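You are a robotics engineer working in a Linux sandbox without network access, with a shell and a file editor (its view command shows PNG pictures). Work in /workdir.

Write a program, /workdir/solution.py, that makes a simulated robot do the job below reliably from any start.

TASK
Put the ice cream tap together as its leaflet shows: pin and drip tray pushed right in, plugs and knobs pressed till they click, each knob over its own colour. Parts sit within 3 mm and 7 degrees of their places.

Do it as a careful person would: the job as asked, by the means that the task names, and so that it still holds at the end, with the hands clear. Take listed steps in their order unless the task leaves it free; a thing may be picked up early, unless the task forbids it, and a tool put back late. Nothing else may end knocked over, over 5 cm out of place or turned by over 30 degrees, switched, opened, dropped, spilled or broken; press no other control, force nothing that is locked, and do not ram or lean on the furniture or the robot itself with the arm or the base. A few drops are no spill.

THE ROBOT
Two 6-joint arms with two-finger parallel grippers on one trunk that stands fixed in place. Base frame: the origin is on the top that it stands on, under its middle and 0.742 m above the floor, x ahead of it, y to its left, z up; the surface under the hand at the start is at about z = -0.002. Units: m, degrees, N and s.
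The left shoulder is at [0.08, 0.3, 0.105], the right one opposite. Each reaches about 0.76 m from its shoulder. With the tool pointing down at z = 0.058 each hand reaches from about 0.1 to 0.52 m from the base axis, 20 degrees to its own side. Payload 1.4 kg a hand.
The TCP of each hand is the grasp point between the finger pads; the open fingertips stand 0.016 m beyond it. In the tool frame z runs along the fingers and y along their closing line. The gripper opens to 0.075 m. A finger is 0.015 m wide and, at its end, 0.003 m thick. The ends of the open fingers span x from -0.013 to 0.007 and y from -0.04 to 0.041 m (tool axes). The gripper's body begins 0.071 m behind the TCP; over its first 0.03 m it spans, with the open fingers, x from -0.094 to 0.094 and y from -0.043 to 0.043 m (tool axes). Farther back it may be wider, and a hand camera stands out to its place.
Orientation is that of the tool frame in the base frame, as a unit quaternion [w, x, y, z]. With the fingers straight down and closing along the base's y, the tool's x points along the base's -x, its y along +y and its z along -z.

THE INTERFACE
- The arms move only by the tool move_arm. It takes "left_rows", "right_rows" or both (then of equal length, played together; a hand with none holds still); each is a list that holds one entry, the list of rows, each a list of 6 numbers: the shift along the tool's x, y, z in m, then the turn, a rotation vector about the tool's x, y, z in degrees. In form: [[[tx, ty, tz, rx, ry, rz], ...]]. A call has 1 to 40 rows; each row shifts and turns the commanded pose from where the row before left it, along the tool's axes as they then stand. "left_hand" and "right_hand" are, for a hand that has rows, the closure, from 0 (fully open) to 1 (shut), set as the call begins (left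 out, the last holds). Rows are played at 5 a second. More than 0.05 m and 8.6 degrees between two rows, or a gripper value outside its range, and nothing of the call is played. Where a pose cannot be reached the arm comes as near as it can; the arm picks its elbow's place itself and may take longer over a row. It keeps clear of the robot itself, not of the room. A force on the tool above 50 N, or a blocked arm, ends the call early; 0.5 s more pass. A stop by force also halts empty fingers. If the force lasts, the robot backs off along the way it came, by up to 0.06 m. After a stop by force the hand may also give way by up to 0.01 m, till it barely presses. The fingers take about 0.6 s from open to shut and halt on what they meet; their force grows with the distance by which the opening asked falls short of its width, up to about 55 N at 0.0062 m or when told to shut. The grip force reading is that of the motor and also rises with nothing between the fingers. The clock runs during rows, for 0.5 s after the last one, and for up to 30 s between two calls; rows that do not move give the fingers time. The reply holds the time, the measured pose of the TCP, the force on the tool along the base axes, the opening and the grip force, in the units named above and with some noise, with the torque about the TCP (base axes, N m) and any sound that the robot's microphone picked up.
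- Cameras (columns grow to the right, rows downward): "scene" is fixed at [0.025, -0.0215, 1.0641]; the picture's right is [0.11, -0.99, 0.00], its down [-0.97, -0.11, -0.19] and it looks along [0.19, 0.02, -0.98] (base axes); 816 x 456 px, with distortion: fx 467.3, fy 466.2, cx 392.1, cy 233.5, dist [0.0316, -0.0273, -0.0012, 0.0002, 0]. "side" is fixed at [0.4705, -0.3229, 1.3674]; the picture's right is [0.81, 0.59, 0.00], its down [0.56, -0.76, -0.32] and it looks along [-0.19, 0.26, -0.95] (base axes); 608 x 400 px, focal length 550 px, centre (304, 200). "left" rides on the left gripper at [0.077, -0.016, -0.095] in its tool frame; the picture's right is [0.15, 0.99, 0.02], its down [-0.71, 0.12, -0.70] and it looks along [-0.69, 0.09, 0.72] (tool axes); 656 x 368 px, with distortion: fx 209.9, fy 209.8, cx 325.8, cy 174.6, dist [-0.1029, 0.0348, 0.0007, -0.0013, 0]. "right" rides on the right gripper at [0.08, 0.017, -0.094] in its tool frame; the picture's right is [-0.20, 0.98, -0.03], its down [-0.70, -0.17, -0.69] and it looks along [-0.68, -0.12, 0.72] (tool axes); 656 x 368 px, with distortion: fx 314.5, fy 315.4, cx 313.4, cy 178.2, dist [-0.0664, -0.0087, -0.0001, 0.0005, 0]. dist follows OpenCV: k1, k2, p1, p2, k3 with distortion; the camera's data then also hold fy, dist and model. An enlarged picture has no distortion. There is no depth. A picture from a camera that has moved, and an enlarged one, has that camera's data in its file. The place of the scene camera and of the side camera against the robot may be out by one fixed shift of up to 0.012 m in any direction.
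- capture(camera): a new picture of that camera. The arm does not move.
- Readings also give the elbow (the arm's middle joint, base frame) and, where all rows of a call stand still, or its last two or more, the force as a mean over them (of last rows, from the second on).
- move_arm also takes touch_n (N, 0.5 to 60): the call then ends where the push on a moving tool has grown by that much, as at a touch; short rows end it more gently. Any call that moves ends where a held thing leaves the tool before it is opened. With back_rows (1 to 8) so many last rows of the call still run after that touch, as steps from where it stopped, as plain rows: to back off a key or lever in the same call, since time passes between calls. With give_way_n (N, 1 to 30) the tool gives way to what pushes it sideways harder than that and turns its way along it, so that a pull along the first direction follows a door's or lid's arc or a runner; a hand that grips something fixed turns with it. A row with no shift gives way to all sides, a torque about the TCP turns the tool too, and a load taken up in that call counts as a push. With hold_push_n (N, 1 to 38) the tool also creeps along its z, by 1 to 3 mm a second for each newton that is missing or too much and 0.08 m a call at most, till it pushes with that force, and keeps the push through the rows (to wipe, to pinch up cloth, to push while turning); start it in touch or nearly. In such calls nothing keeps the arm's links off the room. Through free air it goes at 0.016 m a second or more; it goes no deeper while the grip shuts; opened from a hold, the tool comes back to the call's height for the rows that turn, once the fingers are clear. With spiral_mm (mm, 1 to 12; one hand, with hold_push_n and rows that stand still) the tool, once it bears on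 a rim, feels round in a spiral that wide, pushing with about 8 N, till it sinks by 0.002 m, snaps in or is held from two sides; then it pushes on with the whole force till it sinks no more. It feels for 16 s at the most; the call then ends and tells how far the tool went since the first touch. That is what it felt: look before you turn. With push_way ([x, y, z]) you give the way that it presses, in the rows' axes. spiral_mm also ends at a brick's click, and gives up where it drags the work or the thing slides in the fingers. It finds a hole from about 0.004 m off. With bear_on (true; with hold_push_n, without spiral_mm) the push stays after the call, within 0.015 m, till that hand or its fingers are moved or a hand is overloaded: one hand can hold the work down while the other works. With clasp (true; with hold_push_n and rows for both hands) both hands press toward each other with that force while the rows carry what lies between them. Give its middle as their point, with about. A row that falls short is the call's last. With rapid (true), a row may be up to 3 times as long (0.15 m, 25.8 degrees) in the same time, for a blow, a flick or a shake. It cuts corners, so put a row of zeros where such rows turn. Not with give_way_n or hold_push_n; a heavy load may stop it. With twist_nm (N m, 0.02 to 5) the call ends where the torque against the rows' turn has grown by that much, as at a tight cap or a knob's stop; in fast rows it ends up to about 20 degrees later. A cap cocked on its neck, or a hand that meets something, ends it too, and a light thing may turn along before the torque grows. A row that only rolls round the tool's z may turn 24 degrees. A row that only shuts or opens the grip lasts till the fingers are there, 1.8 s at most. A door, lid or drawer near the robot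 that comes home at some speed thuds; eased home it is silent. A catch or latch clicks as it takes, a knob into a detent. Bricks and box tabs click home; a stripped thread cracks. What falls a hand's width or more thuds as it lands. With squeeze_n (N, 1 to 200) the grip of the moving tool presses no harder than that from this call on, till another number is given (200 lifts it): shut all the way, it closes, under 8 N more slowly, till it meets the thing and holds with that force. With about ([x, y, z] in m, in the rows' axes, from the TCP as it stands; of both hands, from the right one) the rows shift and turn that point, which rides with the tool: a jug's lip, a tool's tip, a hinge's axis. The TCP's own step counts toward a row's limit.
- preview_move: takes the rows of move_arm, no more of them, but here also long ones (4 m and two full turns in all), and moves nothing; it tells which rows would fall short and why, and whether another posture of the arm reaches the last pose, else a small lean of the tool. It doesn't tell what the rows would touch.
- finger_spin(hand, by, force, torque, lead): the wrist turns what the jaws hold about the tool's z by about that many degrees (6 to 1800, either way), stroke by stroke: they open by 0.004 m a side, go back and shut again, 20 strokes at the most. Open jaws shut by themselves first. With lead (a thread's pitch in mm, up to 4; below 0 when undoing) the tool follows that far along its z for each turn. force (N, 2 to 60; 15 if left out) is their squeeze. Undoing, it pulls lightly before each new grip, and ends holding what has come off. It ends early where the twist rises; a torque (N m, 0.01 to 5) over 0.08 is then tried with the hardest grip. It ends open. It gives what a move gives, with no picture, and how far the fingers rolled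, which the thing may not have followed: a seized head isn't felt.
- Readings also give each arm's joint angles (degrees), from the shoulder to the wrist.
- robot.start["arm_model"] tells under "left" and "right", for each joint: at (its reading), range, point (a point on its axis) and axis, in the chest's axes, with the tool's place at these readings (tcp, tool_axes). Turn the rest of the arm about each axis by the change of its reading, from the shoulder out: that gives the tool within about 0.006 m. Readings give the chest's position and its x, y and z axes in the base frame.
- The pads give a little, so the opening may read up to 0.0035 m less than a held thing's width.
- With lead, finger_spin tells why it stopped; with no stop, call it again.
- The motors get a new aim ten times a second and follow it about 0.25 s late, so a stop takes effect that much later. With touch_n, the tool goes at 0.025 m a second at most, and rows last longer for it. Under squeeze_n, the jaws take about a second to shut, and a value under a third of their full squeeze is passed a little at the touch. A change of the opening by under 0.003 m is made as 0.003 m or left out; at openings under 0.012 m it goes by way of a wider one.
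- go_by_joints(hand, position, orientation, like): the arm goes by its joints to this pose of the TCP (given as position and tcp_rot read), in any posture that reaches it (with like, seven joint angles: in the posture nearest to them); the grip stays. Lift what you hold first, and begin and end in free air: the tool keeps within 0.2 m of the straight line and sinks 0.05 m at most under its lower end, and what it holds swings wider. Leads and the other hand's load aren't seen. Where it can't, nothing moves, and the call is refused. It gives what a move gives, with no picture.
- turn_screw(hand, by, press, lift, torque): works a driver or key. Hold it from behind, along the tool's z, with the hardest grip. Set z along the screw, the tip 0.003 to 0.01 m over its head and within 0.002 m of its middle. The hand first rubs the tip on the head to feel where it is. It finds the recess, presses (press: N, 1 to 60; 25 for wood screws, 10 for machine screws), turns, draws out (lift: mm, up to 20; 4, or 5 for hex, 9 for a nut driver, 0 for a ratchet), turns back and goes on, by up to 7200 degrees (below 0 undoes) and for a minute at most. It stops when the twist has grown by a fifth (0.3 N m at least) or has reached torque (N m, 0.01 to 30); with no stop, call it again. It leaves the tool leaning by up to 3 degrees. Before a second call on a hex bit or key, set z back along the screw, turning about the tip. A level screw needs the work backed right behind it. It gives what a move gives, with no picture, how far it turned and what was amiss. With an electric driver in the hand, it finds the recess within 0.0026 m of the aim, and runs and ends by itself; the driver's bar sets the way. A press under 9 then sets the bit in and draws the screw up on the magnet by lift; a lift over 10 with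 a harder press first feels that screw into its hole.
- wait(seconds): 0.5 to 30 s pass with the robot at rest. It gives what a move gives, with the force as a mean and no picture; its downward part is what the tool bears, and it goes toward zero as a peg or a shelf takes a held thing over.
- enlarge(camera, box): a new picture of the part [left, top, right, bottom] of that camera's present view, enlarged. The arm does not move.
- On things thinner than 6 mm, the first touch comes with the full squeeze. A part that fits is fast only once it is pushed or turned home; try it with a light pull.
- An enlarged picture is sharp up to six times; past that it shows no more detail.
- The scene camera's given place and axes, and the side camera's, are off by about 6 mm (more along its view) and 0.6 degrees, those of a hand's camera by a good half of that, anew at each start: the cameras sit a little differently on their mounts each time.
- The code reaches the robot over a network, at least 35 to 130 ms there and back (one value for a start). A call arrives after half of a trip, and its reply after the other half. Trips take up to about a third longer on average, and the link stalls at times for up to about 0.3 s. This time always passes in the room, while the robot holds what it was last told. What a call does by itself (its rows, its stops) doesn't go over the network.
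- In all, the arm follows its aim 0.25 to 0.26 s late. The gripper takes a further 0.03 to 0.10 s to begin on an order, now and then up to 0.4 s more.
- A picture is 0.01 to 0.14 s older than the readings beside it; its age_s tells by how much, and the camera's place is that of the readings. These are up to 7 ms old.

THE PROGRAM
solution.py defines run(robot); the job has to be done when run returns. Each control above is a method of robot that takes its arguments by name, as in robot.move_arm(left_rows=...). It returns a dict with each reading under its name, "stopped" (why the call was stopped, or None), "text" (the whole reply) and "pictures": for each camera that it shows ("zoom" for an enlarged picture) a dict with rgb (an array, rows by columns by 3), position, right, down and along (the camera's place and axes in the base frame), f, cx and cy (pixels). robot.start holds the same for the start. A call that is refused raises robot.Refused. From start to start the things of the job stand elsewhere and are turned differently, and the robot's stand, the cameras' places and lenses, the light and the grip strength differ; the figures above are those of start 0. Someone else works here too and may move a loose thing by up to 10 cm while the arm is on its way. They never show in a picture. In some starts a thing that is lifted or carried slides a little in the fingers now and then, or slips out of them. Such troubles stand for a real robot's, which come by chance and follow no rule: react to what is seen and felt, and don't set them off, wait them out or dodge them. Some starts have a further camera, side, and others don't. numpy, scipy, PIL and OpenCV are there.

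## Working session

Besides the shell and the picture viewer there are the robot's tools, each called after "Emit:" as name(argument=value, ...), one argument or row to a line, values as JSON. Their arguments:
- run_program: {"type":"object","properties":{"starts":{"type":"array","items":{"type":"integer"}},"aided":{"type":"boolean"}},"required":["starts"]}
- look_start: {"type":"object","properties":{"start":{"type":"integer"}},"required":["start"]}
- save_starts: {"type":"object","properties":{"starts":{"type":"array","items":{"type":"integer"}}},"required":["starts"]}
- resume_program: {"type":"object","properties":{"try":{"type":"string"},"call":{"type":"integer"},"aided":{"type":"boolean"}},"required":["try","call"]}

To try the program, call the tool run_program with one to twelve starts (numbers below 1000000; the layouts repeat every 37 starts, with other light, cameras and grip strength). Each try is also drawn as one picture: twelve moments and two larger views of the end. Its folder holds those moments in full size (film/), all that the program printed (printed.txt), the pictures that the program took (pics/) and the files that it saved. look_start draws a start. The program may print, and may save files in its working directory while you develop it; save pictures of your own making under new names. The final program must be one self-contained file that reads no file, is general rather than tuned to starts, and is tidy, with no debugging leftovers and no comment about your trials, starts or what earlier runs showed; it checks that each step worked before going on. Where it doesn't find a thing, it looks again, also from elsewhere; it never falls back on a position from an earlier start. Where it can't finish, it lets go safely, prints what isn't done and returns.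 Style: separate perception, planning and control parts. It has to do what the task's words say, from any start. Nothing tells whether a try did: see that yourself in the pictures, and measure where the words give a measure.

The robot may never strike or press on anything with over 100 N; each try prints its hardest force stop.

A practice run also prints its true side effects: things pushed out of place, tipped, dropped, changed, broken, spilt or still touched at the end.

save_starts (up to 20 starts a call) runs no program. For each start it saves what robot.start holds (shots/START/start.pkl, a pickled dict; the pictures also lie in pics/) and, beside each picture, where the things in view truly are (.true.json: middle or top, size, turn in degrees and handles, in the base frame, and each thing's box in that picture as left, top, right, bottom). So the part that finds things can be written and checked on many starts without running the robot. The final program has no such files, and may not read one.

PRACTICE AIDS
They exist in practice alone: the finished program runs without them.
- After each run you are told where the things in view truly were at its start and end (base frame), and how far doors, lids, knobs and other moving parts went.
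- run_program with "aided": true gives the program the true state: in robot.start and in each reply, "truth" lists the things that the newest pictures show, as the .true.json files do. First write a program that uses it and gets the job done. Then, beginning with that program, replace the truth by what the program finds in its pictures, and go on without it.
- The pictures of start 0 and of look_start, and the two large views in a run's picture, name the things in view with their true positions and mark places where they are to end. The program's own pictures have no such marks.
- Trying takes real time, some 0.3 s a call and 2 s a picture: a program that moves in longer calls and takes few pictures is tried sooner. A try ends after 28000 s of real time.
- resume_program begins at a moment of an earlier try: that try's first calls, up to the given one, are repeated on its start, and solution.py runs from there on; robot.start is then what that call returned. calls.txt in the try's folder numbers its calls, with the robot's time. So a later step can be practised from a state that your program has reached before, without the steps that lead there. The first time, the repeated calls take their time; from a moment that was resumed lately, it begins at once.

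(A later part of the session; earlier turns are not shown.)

```bash
cd /workdir && ls runs | tail -15 && ls runs/031_start29 runs/031_start29/film && head -60 runs/031_start29/calls.txt | cut -c1-220 && cat runs/031_start29/printed.txt
```

```text
030_start157
030_start158
030_start159
031_start20
031_start21
031_start22
031_start23
031_start24
031_start25
031_start26
031_start27
031_start28
031_start29
031_start30
031_start31
runs/031_start29:
calls.txt
film
film.png
pics
printed.txt
solution.py

runs/031_start29/film:
00_0s.png
01_43s.png
02_78s.png
03_182s.png
04_261s.png
05_363s.png
06_508s.png
07_698s.png
08_907s.png
09_1122s.png
10_1311s.png
11_1510s.png
1 1.6 s move_arm
2 4.3 s move_arm
3 5.9 s move_arm
4 8.6 s move_arm
5 13.5 s move_arm
6 13.5 s enlarge
7 15.9 s move_arm
8 16.0 s enlarge
9 18.4 s move_arm
10 18.5 s enlarge
11 20.9 s move_arm
12 20.9 s enlarge
13 28.2 s move_arm
14 28.3 s enlarge
15 30.7 s move_arm
16 30.8 s enlarge
17 33.2 s move_arm
18 33.2 s enlarge
19 35.7 s move_arm
20 35.7 s enlarge
21 38.2 s move_arm
22 38.2 s enlarge
23 43.3 s move_arm
24 48.1 s move_arm
25 48.1 s enlarge
26 50.6 s move_arm
27 50.6 s enlarge
28 53.1 s move_arm
29 53.2 s enlarge
30 55.7 s move_arm
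31 55.7 s enlarge
32 63.0 s move_arm
33 63.1 s enlarge
34 65.5 s move_arm
35 65.6 s enlarge
36 68.0 s move_arm
37 68.1 s enlarge
38 70.5 s move_arm
39 70.6 s enlarge
40 73.0 s move_arm
41 73.1 s enlarge
42 78.1 s move_arm
43 87.5 s move_arm
44 87.5 s enlarge
45 95.0 s move_arm
46 95.1 s enlarge
47 99.1 s move_arm
48 99.2 s enlarge
49 103.5 s move_arm
50 110.4 s move_arm
51 110.5 s enlarge
52 114.6 s move_arm
53 114.6 s enlarge
54 120.2 s move_arm
55 120.3 s enlarge
56 124.2 s move_arm
57 157.2 s move_arm
58 157.2 s enlarge
59 161.1 s move_arm
60 161.2 s enlarge
The tap is put together.
```

```bash
cd /workdir && cat src/j_job.py
```

```text
from i_control import *

# ======================================================================================
# Control: both arms at the job
# ======================================================================================

# Postures of the left arm that sweep the table, but for the first joint, and that joint's angles.
SWEEPS = (((-20, 14, 84, 20, 90), (12, -15, -42, -69)), ((8, -14, 84, -20, -90), (-50, -25, 0, 25, 50)))
SETBACKS, SETBACKS_IN_A_ROW = 20, 6
# A picture with too little in it can make a fit fail. That is taken like any other setback.
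TROUBLES = (Setback, ValueError, IndexError, cv2.error)


def box_around(points, margin):
    return np.concatenate([point + corners([-margin] * 3, [margin] * 3) for point in np.reshape(points, (-1, 3))])


def has_slipped(planned, in_hand):
    return (slip_between(planned, in_hand) > [6 * MM, 8 * DEG]).any()


class Job:
    def __init__(self, robot):
        self.world, self.drivers = World(robot.start), {}
        for arm in self.world.arms:
            self.drivers[arm] = Driver(robot, self.world, arm, self.drivers)
        self.steps, self.surveys, self.failures, self.attempt = [], 0, 0, None

    # Getting about

    def space_for(self, arm, postures=()):
        """The space around an arm, with the other arm in it. Arms that are already close may stay so."""
        other = self.world.other(arm)
        space = Space(self.world).beside(other, [other.q, *postures], load_of(other, self.world.scale))
        space.closeness = max(0.01 - space.from_other_arm(arm, arm.q[None], load_of(arm, self.world.scale))[0], 0.0)
        return space

    def travel(self, arm, goal, width=None, ahead=(), make_way=True):
        """Takes an arm to a posture. The other arm makes way for that and for the postures ahead."""
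        driver, load = self.drivers[arm], load_of(arm, self.world.scale)
        for swing in (None, 0, 40 * DEG, -25 * DEG) if make_way else (None,):
            if swing is None or self.park(self.world.other(arm), swing) or self.park(arm):
                space = self.space_for(arm)
                route = space.route(arm, arm.q, goal, arm.width if width is None else width, load)
                if route and space.from_other_arm(arm, np.vstack(route), load).min() > 0.002 \
                        and space.from_other_arm(arm, np.vstack([goal, *ahead]), load).min() > 0.012:
                    break
        else:
            return False
        up, across, down = route
        if len(up):
            driver.follow(up + driver.band.mean(0))
        driver.renew_aim()
        driver.follow(across + driver.band.mean(0), width)
        lack = np.abs(across[-1] - arm.q).max()
        driver.aim_known &= lack < 2.2 * DEG
        if lack > 6 * DEG:
            driver.aim = arm.read
            raise Setback('the %s arm did not get where it was sent' % arm.hand)
        driver.renew_aim()
        if len(down):
            driver.follow(down + np.clip(driver.lag, *driver.band))
        log('travel', arm.hand, [len(leg) for leg in route], (goal / DEG).round(), 'lack', ((goal - arm.q) / DEG).round(1))  # DEV
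        return True

    def park(self, arm, swing=0.0):
        """Takes an arm to its place of rest, swung outward by so much."""
        goal = (PARK + swing * np.eye(6)[0]) * arm.mirror
        return norm(arm.q - goal) < 3 * DEG or self.travel(arm, goal, make_way=False)

    def park_both(self):
        for arm in self.world.arms + self.world.arms[:1]:
            self.park(arm)

    def reach(self, arm, tools, width=None):
        """Takes an arm to the first of some tool poses, with room for the others."""
        postures = arm.joints_for(np.array(tools))[0]
        self.attempt = arm, postures[0]
        if not self.travel(arm, postures[0], width, postures[1:]):
            raise Setback('no free way for the %s arm' % arm.hand)
        return postures

    def face(self, arm, points, dislike, without=None, postures=None):
        """Takes an arm's camera to where it sees these points, clear of the other arm's postures.
        Gives the line of sight, or None."""
        world = self.world
        space = Space(world) if postures is None else self.space_for(arm, postures)
        space.closeness = 0.0
        blockers = world.blockers(without) + (world.overview.blockers[1:] if world.overview else [])
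        if postures is not None:
            other = world.other(arm)
            blockers += hand_nodes(Node(other.tool_at([other.q, *postures][-1]), shapes=PALM + WRIST), other.width)
        for posture in plan_looks(space, arm, points, blockers, dislike):
            if self.travel(arm, posture, make_way=postures is None):
                return unit(points.mean(0) - (arm.tool @ arm.mount())[:3, 3])
        return None

    # Looking the bench over

    def survey(self):
        """Finds the tap, the loose parts and what else stands about. Each time it looks from new places."""
        world, views = self.world, []
        turn = (0, 9, -9, 5, -5)[self.surveys % 5]
        for arm in world.arms:
            for rest, firsts in SWEEPS:
                for first in firsts:
                    if self.travel(arm, np.array([first + turn, *rest]) * DEG * arm.mirror, WIDE_OPEN):
                        views.append(self.drivers[arm].look())
            self.park(arm)
        if not self.surveys:
            world.learn_cameras(views)
        self.surveys += 1
        first_time = world.overview is None
        if (first_time or len(world.track_tap(views, 6 * MM, SURE)) < 3) and not world.find_tap(views):
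            raise Setback('the tap is not in sight')
        close = [view for arm in world.arms for view in self.circle_tap(arm, 3 if first_time else 1)]
        if first_time:
            world.find_tap(close, moved=False)
        if len(set(world.track_tap(views * first_time + close, 6 * MM, SURE))) < 2 * first_time:
            raise Setback('the tap is not seen by both hands')
        log('cal', world.calibration.state[:5], *[(arm.errors / Arm.SPREAD).round(1) for arm in world.arms])  # DEV
        if not world.flavours and not world.read_labels(views + close):
            raise Setback('the labels cannot be read')
        dump('survey', (world, views + close))  # DEV
        self.steps = self.steps or leaflet_steps(world.flavours)
        self.check_seats([seat for seat in self.unlocked_seats() if seat.part])
        former = world.take_stock(views + close)
        log('stock', [(part.kind.name[:5], round(part.support, 2)) for part in world.parts])  # DEV
        self.clear_doubts(former)
        if not first_time:
            self.check_seats([seat for seat in self.unlocked_seats() if not seat.part and world.missing(seat.kind)])
        show_map(world)  # DEV

    def circle_tap(self, arm, count):
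        """Views of what is behind the tap, of its front, and of its top."""
        top = [(x, y, TOP + 2) for x in (-10, 50) for y in (-75, 75)]
        behind = [(x, y, 25) for x in (85, 115) for y in (-100, -35, 35, 100)] + [(20, y, 25) for y in (-125, 125)]
        front = [(FRONT - 3, y, TOP - 25) for y in ROWS]
        sights, views = [], []
        for points, dip in ((behind + top, 70), (front + top, 35), (top, 50))[:count]:
            sight = self.face(arm, self.world.on_tap(points), unlike(sights, dip * DEG))
            if sight is not None:
                sights.append(sight)
                views.append(self.drivers[arm].look())
        self.park(arm)
        return views

    def inspect(self, kind, place, expected=None):
        """Looks closely, from two sides, for a part at a place."""
        world, sights, views = self.world, [], []
        points = apply(expected.frame, kind.cover * world.scale * MM) if expected else box_around(place + 0.02 * EZ, 0.015)
        for arm in sorted(world.arms, key=lambda arm: norm(arm.kinematics.base - place)):
            while len(views) < 2:
                sight = self.face(arm, points, unlike(sights, 48 * DEG), expected)
                if sight is None:
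                    break
                sights.append(sight)
                views.append(self.drivers[arm].look(points, 0.022 if expected else min(kind.radius, 100) * MM))
        return world.recognise(kind, views, place, 0.02, expected) if views else None

    def clear_doubts(self, former):
        """Inspects the parts that the wide views leave unsure. For those still missing, it inspects where
        they were before, and where the wide views show something like them."""
        world = self.world
        for part in [part for kind in STOCK for part in world.loose(kind) if part.support < 0.5]:
            seen = self.inspect(part.kind, part.middle(world.scale), part)
            world.parts = [other for other in world.parts if other is not part] + [seen] * bool(seen)
            world.draw_map()
        for kind in [kind for kind in STOCK if world.missing(kind)]:
            taken = world.explained(8 * MM)
            before = [part.middle(world.scale) * [1, 1, 0] + EZ * world.table for part in former if part.kind is kind]
            before = [place for place in before if not taken[cell_of(place)]]
            leads = [place for place in world.overview.leads(kind, taken)
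                     if min(norm(place - arm.kinematics.base) for arm in world.arms) < 0.65]
            near = before[0] if before else world.calibration.tap[:3, 3]
            for place in before + sorted(leads[:8], key=lambda place: norm(place - near))[:4]:
                seen = self.inspect(kind, place) if world.missing(kind) else None
                if seen and not world.explained(0)[cell_of(seen.middle(world.scale))]:
                    world.parts.append(seen)
                    world.draw_map()

    # Taking parts up and putting them down

    def pick(self, transfer):
        """Takes a part off the table. Gives False where it lies otherwise than the plan had it."""
        world, part, arm = self.world, transfer.part, transfer.arm
        driver, kind, planned = self.drivers[arm], part.kind, part.frame @ transfer.grasp
        points, width = apply(part.frame, kind.cover * world.scale * MM), transfer.width + 2 * transfer.margin
        peek = plan_peek(Space(world), arm, backed_off(planned, HOVER), points, width)
        self.reach(arm, [peek, backed_off(planned, HOVER), planned], width)
        seen = world.recognise(kind, [driver.look(points, 0.02)], part.middle(world.scale), 0.015, part)
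        if seen is None:
            raise Setback('the %s is not where it was' % kind.name)
        part.frame = seen.frame
        tool = min(part.frame @ kind.turns @ transfer.grasp, key=lambda option: norm(option - planned))
        if norm((tool - planned)[:3, 3]) > 8 * MM or norm(twist_between(planned, tool)[3:]) > 14 * DEG \
                or arm.joints_for(tool)[1] < 0:
            return False
        driver.glide(backed_off(tool, HOVER), 0.06)
        driver.settle(backed_off(tool, HOVER), 3 * MM)
        way = unit((tool - backed_off(tool, HOVER))[:3, 3])
        if driver.feed(backed_off(tool, HOVER), way, HOVER * np.array([0.3, 0.6, 0.85, 1])) < HOVER - 5 * MM:
            raise Setback('the fingers meet something over the %s' % kind.name)
        miss = driver.settle(tool, 1.3 * MM, tries=3)
        driver.grip(0.0)
        log('picked', kind.name, 'miss %.1f width %.1f' % (miss / MM, arm.width / MM))  # DEV
        if not -5 * MM < arm.width - transfer.width < 3.5 * MM:
            driver.grip(max(width, arm.width + 8 * MM))
            raise Setback('the fingers missed the %s' % kind.name)
        in_hand = inverse(arm.tool) @ part.frame
        between_pads = (tool @ PINCH)[:3, 3] if kind is TRAY else part.middle(world.scale)
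        part.in_hand, arm.held = squared(shift(-EY * apply(inverse(arm.tool), between_pads)[1]) @ in_hand), part
        driver.glide(backed_off(tool, HOVER), 0.025)
        self.check_grip(arm)
        if not self.watch_hand(arm):
            raise Setback('the %s is not seen in the fingers' % kind.name)
        return True

    def watch_hand(self, arm):
        return self.world.watch_held([self.drivers[arm].look(arm.held.skin(self.world.scale), 0.02)], 0.3)

    def has_lost(self, arm):
        return arm.width < min(arm.held.kind.width / 4, 3) * MM

    def check_grip(self, arm):
        if self.has_lost(arm):
            raise Setback('the %s has slipped out of the fingers' % arm.held.kind.name)

    def let_go(self, arm, margin):
        driver, part = self.drivers[arm], arm.held
        driver.relax()
        part.in_hand, arm.held = None, None
        driver.grip(arm.width + (2 * margin + 1.5) * MM)
        driver.glide(backed_off(arm.tool, 0.02), 0.008)

    def put_down(self, arm, frames):
        """Puts the held part on the table, in whichever of these poses is easiest."""
        world, driver, part = self.world, self.drivers[arm], arm.held
        for _ in range(3):
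            planned, tool = part.in_hand, plan_put_down(world, arm, np.array(frames))
            if tool is None:
                raise Setback('the %s cannot be put down as it is held' % part.kind.name)
            self.reach(arm, [backed_off(tool, HOVER), tool])
            self.check_grip(arm)
            self.watch_hand(arm)
            if not has_slipped(planned, part.in_hand):
                tool = tool @ planned @ inverse(part.in_hand)
                break
        above = shift(8 * MM * EZ) @ tool
        driver.glide(above, 0.012)
        driver.settle(above, 1.5 * MM)
        driver.feed(above, -EZ, np.array([3, 6, 8, 9]) * MM, 6)
        self.let_go(arm, 10)

    # Seating

    def post_witness(self, arm, postures, points, part):
        """Brings the other arm's camera to where it sees these points from another side. Gives the arms
        that can look."""
        other = self.world.other(arm)
        own_sight = unit(points.mean(0) - (arm.tool_at(postures[-1]) @ arm.mount())[:3, 3])
        return [arm] + [other] * (self.face(other, points, unlike([own_sight], 30 * DEG), part, postures) is not None)

    def views_of(self, lookers, points):
        """Views of some points and of the nearest part of the tap's top; the calibration learns from them."""
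        middle = apply(inverse(self.world.calibration.tap), points.mean(0)) / MM
        points = np.vstack([points, self.world.on_tap(np.clip(middle, (HINGE_X, -70, TOP), (PLUG_X, 70, TOP)))])
        views = [self.drivers[arm].look(points, 0.04) for arm in lookers]
        self.world.calibration.loosen_tap(0.15 * MM)
        stand = [Node(self.world.calibration.tap, shapes=STAND, scale=self.world.scale, traced=middle[2] < TOP / 2)]
        if not self.world.track_tap(views, 4 * MM, 0.38, stand) and len(views) != 1:
            raise Setback('the tap is not where it was')
        return views

    def insert(self, arm, seat):
        """Takes the held part into its seat as far as the fingers can, and lets go."""
        world, driver, part = self.world, self.drivers[arm], arm.held
        size, planned = world.scale * MM, plan_seating(world, arm, seat)
        if planned is None:
            raise Setback('the %s cannot be seated as it is held' % part.kind.name)
        part.in_hand = planned

        def tool_at(short):
            lift = seat.lift * MM + 6 * MM * (short >= seat.entry + 8 and not seat.way[2])
            return shift(EZ * lift) @ world.seat_frame(seat, short) @ inverse(part.in_hand)

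        def shown():
            return np.vstack([part.skin(world.scale), mouth])

        def observe(slack):
            self.check_grip(arm)
            seen = world.watch_held(self.views_of(lookers, shown()), slack)
            log('offset', np.array(world.offset(seat, part)) / [1, 1, DEG])  # DEV
            return seen

        def go_to(short, tolerance):
            if has_slipped(planned, part.in_hand) or arm.joints_for(tool_at(short))[1] < -DEG:
                raise Slipped('the %s keeps slipping in the fingers' % part.kind.name)
            driver.glide(tool_at(short), 0.007)
            miss = driver.settle(tool_at(short), tolerance, apply(part.in_hand, seat.lead * size), world.way(seat))
            log('settled %.1f' % (miss / MM))  # DEV

        def line_up(short):
            away, beside, _ = world.offset(seat, part)
            if away > seat.entry + 8 and (beside > 6 or not seat.way[2]):
                go_to(max(away - 4 * seat.way[2], seat.entry + 12), 2 * MM)
                go_to(seat.entry + 8, 3 * MM)
            for _ in range(4):
                go_to(short, 0.8 * MM)
                if not observe(0.3):
                    raise Setback('the %s is not seen in the fingers' % part.kind.name)
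                if world.offset(seat, part)[1] < max(1.5, 1.7 * seat.lift):
                    return

        def back_out():
            depth = seat.entry + 8 - world.offset(seat, part)[0]
            driver.glide(shift(-world.way(seat) * max(depth, 1) * size) @ arm.tool, 0.006, False)

        def leave():
            part.seat, seat.part, seat.clicked = seat, part, driver.clicks > 0
            self.let_go(arm, 6)

        postures = self.reach(arm, [tool_at(short) for short in (seat.entry + STANDOFF, seat.release, seat.entry)])
        mouth = apply(world.seat_frame(seat, seat.entry + 2), seat.lead * size)
        near = part.kind.cover[np.linalg.norm(part.kind.cover - seat.lead, axis=1) < 45]
        points = np.vstack([apply(world.seat_frame(seat, seat.entry + 3), near * size), [mouth] * 5])
        lookers = self.post_witness(arm, postures, points, part)
        if not observe(1):
            raise Setback('the %s is not seen in the fingers' % part.kind.name)
        start = seat.entry + 4
        length = start - seat.release + 0.5
        marks = [mark for mark in (2, 4, 6, 8.5, 11.5, 15, *range(19, 200, 5)) if mark < length - 1] + [length] * 2
        sideways, bias = seat.sideways @ world.calibration.tap[:3, :3].T, np.zeros(2)
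        try:
            for aside in np.array([0, 2.5, -2.5, 5, -5]) * MM * (part.kind is TRAY):
                line_up(start)
                driver.clicks, line = 0, shift((bias + [aside, 0]) @ sideways) @ tool_at(start)
                driver.feed(line, world.way(seat), np.array(marks) * size, sideways=sideways)
                driver.relax()
                observe(0.3)
                short, beside, turned = world.offset(seat, part)
                if short < seat.caught and beside < 8.5 and turned < 12 * DEG:
                    break
                miss = apply(part.frame, seat.lead * size) - apply(world.seat_frame(seat), seat.lead * size)
                bias = bias / 2 - np.clip(sideways @ miss / 2, -MM, MM)
                back_out()
                observe(0.6)
            else:
                raise Setback('the %s does not go in' % part.kind.name)
        except Setback:
            with contextlib.suppress(Setback):
                back_out()
            if world.offset(seat, part)[0] < seat.entry - 2:
                leave()
            raise
        leave()
        self.judge(seat, self.views_of(lookers, shown()))

    def deliver(self, arm, seat):
        for _ in range(2):
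            with contextlib.suppress(Slipped):
                self.insert(arm, seat)
            if not arm.held:
                return
        self.insert(arm, seat)

    def judge(self, seat, views):
        """Notes whether the part in a seat is home. Tells whether it was seen."""
        seen = self.world.watch_seated(seat, views)
        if seen:
            short, beside, turned = self.world.offset(seat, seat.part)
            in_line = beside < 3.2 + seat.lift + 0.03 * norm(seat.lead - seat.tail) and turned < 7 * DEG
            near = in_line and short < (2.5 if seat.clicked or seat.done else 1.5)
            seat.done = near and (seat.clicked or not seat.clicks)
        return seen

    def check_seats(self, seats):
        """Looks which of these seats hold a part, and whether it is home."""
        world, lookers, sights = self.world, [], []
        covers = [apply(world.seat_frame(seat), seat.kind.cover * world.scale * MM) for seat in seats]
        for arm in world.arms if seats else []:
            sight = self.face(arm, np.vstack(covers), unlike(sights, 40 * DEG), postures=[] if lookers else None)
            if sight is not None:
                lookers, sights = lookers + [arm], sights + [sight]
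        for seat, cover in zip(seats, covers):
            views = self.views_of(lookers, cover)
            done = seat.done  # DEV
            world.parts = [part for part in world.parts if part is not seat.part]
            seat.part = seat.part or Part(seat.kind, world.seat_frame(seat, min(seat.entry, 60)))
            if self.judge(seat, views):
                seat.part.seat = seat
                world.parts.append(seat.part)
            else:
                seat.part, seat.done = None, False
            log('checked', seat.kind.name, done, seat.done, bool(seat.part))  # DEV

    def push_home(self, seat):
        """Pushes a part with shut fingers till it is home, and has clicked where it should."""
        world, part = self.world, seat.part
        size, way = world.scale * MM, world.way(seat)

        def tail():
            return apply(part.frame, seat.tail * size)

        planned, short = tail(), max(world.offset(seat, part)[0], 0)
        arm, touch, width = plan_push(world, part, planned, way, short * size)
        if arm is None:
            raise Setback('there is no room to push the %s' % part.kind.name)
        driver = self.drivers[arm]
        postures = self.reach(arm, [shift(way * ahead) @ touch for ahead in (-0.015, short * size + 0.035, -0.015)], width)
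        lookers = self.post_witness(arm, postures, box_around(planned + way * (short * size + 0.005), 0.008), part)
        for force in (30, 38, 42, 0) if seat.clicks else (12, 25, 40, 0) if way[2] else (6, 9, 9, 0):
            if not self.judge(seat, self.views_of(lookers, part.skin(world.scale))):
                raise Setback('the %s is not seen in its seat' % part.kind.name)
            short = world.offset(seat, part)[0]
            if seat.done:
                return
            if not force:
                raise Setback('the %s does not go home' % part.kind.name)
            start = shift(tail() - planned - way * 0.005) @ touch
            driver.glide(start, 0.006)
            driver.settle(start, 1.0 * MM, way=way)
            driver.clicks = 0
            driver.feed(start, way, np.arange(3, short + 12, 3) * MM, 4)
            driver.press(start, way, force)
            seat.clicked |= driver.clicks > 0 or (force > 40 and short < 1.2)
            driver.relax()
            driver.glide(shift(-way * 0.016) @ arm.tool, 0.009)

    def fill(self, seats):
        """Fills one of these seats, the one farthest from where its parts lie."""
        world = self.world
        lying = [part.frame[:3, 3] for seat in seats for part in world.loose(seat.kind)]
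        seats = sorted(seats, key=lambda seat: -sum(norm(world.on_tap(seat.place) - place) for place in lying))
        seats = [seat for seat in seats if world.loose(seat.kind)]
        if not seats:
            raise Setback('a part is not in sight')
        seats = [seat for seat in seats if seat.kind is seats[0].kind]
        for attempt in range(7):
            transfers = plan_transfers(world, seats, 2.5 + 0.5 * attempt)
            if not transfers:
                break
            transfer = min(transfers, key=lambda option: seats.index(option.seat))
            log('transfer', transfer.part.kind.name, transfer.seat.place, transfer.arm.hand, round(transfer.cost, 1), 'lean', round(math.atan2(-transfer.grasp[2, 0], -transfer.grasp[2, 2]) / DEG), transfer.stopover and (len(transfer.stopover), transfer.stopover[0][:3, 3], transfer.width, transfer.margin))  # DEV
            if not self.pick(transfer):
                continue
            if transfer.stopover is None:
                world.tried.append((transfer.arm, transfer.grasp))
                return self.deliver(transfer.arm, transfer.seat)
            self.put_down(transfer.arm, transfer.stopover)
        raise Setback('the %s cannot be brought to its seat' % seats[0].kind.name)

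    # The whole job

    def begin(self):
        for arm, driver in self.drivers.items():
            raised = pose(tool_axes(0, 15 * DEG), arm.read[:3, 3] + [-0.085, 0, 0.07])
            driver.send([blend(arm.read, raised, share) for share in (0.2, 0.5, 0.8, 1)])
            driver.follow([PARK * arm.mirror])

    def clear_hands(self):
        """Puts down what the hands still hold, and parks them."""
        world = self.world
        for arm, driver in self.drivers.items():
            driver.relax()
            if arm.held and self.has_lost(arm):
                world.drop(arm)
            if arm.held:
                self.put_down(arm, [frame for frame, _ in stopovers(world, Space(world), arm.held.kind)])
        self.park_both()

    def unlocked_seats(self):
        """The seats of the step in hand, and those of the levers while no pin holds them."""
        for before, step in zip([[]] + self.steps, self.steps):
            if not all(seat.done for seat in step):
                return [seat for seat in before * (step[0].kind is PIN) + step if not (seat.clicks and seat.done)]
        return []

    def assemble(self):
        for step in self.steps:
            while not all(seat.done for seat in step):
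                checkpoint(self)  # DEV
                count, waiting = sum(seat.done for seat in step), [seat for seat in step if seat.part and not seat.done]
                if waiting:
                    self.push_home(waiting[0])
                else:
                    self.fill([seat for seat in step if not seat.part])
                if step[0].kind is LEVER and all(seat.done for seat in step):
                    self.check_seats(step)
                    if not all(seat.done for seat in step):
                        raise Setback('a lever has shifted')
                if sum(seat.done for seat in step) > count:
                    self.failures, self.world.mishaps, self.world.tried = 0, [], []

    def note_setback(self, setback):
        log('SETBACK', setback, '' if isinstance(setback, Setback) else __import__('traceback').format_exc())  # DEV
        print('Setback:', setback)
        self.world.mishaps += [self.attempt] * bool(self.attempt)
        self.failures, self.attempt = self.failures + 1, None

    def finish(self):
        """Leaves the hands empty and clear, and tells what is not done."""
        for _ in range(4):
            try:
                self.clear_hands()
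                break
            except TROUBLES as setback:
                self.note_setback(setback)
        for arm, driver in self.drivers.items():
            with contextlib.suppress(Setback):
                if arm.held:
                    height = arm.held.skin(self.world.scale)[:, 2].min() - self.world.table
                    driver.feed(arm.tool, -EZ, np.arange(0, max(height, 0) + 5 * MM, 4 * MM), 6)
                    self.let_go(arm, 10)
                    self.park(arm)
        undone = [seat.kind.name for step in self.steps for seat in step if not seat.done] if self.steps else ['all steps']
        log('FINISH', undone)  # DEV
        print('Not done: ' + ', '.join(undone) if undone else 'The tap is put together.')

    def work(self):
        for count in range(SETBACKS):
            try:
                if count or self.surveys:
                    self.clear_hands()
                else:
                    self.begin()
                self.survey()
                self.assemble()
                break
            except TROUBLES as setback:
                self.note_setback(setback)
            if self.failures >= SETBACKS_IN_A_ROW:
                break
        self.finish()


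def run(robot):
    cv2.setNumThreads(1)
    Job(robot).work()
```

View /workdir/runs/031_start29/film.png

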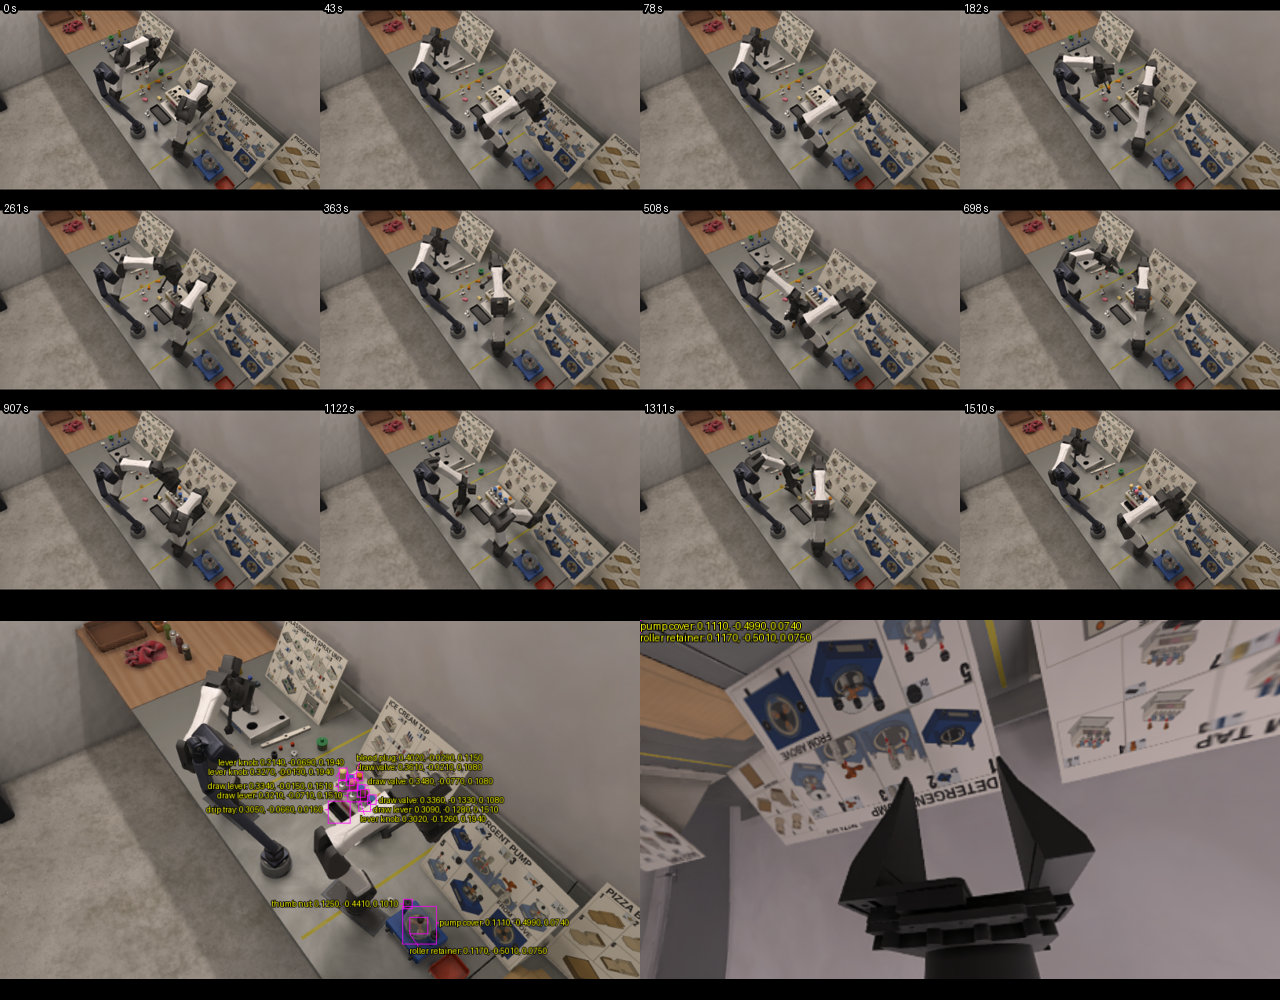

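```bash
cd /workdir && python3 dev/m.py 2 2 runs/031_start29/film/07_* runs/031_start29/film/08_* runs/031_start29/film/09_* runs/031_start29/film/10_* ; python3 -c "
from PIL import Image; print(Image.open('tmp/m.png').size)"; ls runs/031_start29/pics | wc -l;  ls runs/031_start29/pics | tail -20; cat dev/m.py
```

```text
(2, 8)
426
969_zoom.json
969_zoom.png
970_zoom.json
970_zoom.png
974_zoom.json
974_zoom.png
975_zoom.json
975_zoom.png
983_zoom.json
983_zoom.png
984_zoom.json
984_zoom.png
990_zoom.json
990_zoom.png
991_zoom.json
991_zoom.png
997_zoom.json
997_zoom.png
998_zoom.json
998_zoom.png
import sys,cv2,numpy as np,os
# m.py height maxwidth files
h,W=int(sys.argv[1]),int(sys.argv[2]);rows=[[]];x=0
if os.path.exists('/workdir/tmp/m.png'): os.remove('/workdir/tmp/m.png')
for f in sys.argv[3:]:
    im=cv2.imread(f);s=min(h/im.shape[0],W/im.shape[1]);im=cv2.resize(im,(int(im.shape[1]*s),int(im.shape[0]*s)),interpolation=cv2.INTER_AREA);im=np.pad(im,((0,h-im.shape[0]),(0,0),(0,0)))
    n=(f.split('start')[1].split('/')[0]+':' if 'start' in f else '')+os.path.basename(f)[:-4]
    cv2.putText(im,n,(3,14),0,0.45,(0,0,0),3);cv2.putText(im,n,(3,14),0,0.45,(0,255,255),1)
    if x+im.shape[1]>W: rows.append([]);x=0
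    rows[-1].append(im);x+=im.shape[1]
rows=[np.hstack(r) for r in rows];w=max(r.shape[1] for r in rows)
cv2.imwrite('/workdir/tmp/m.png',np.vstack([np.pad(r,((0,0),(0,w-r.shape[1]),(0,0))) for r in rows]))
```

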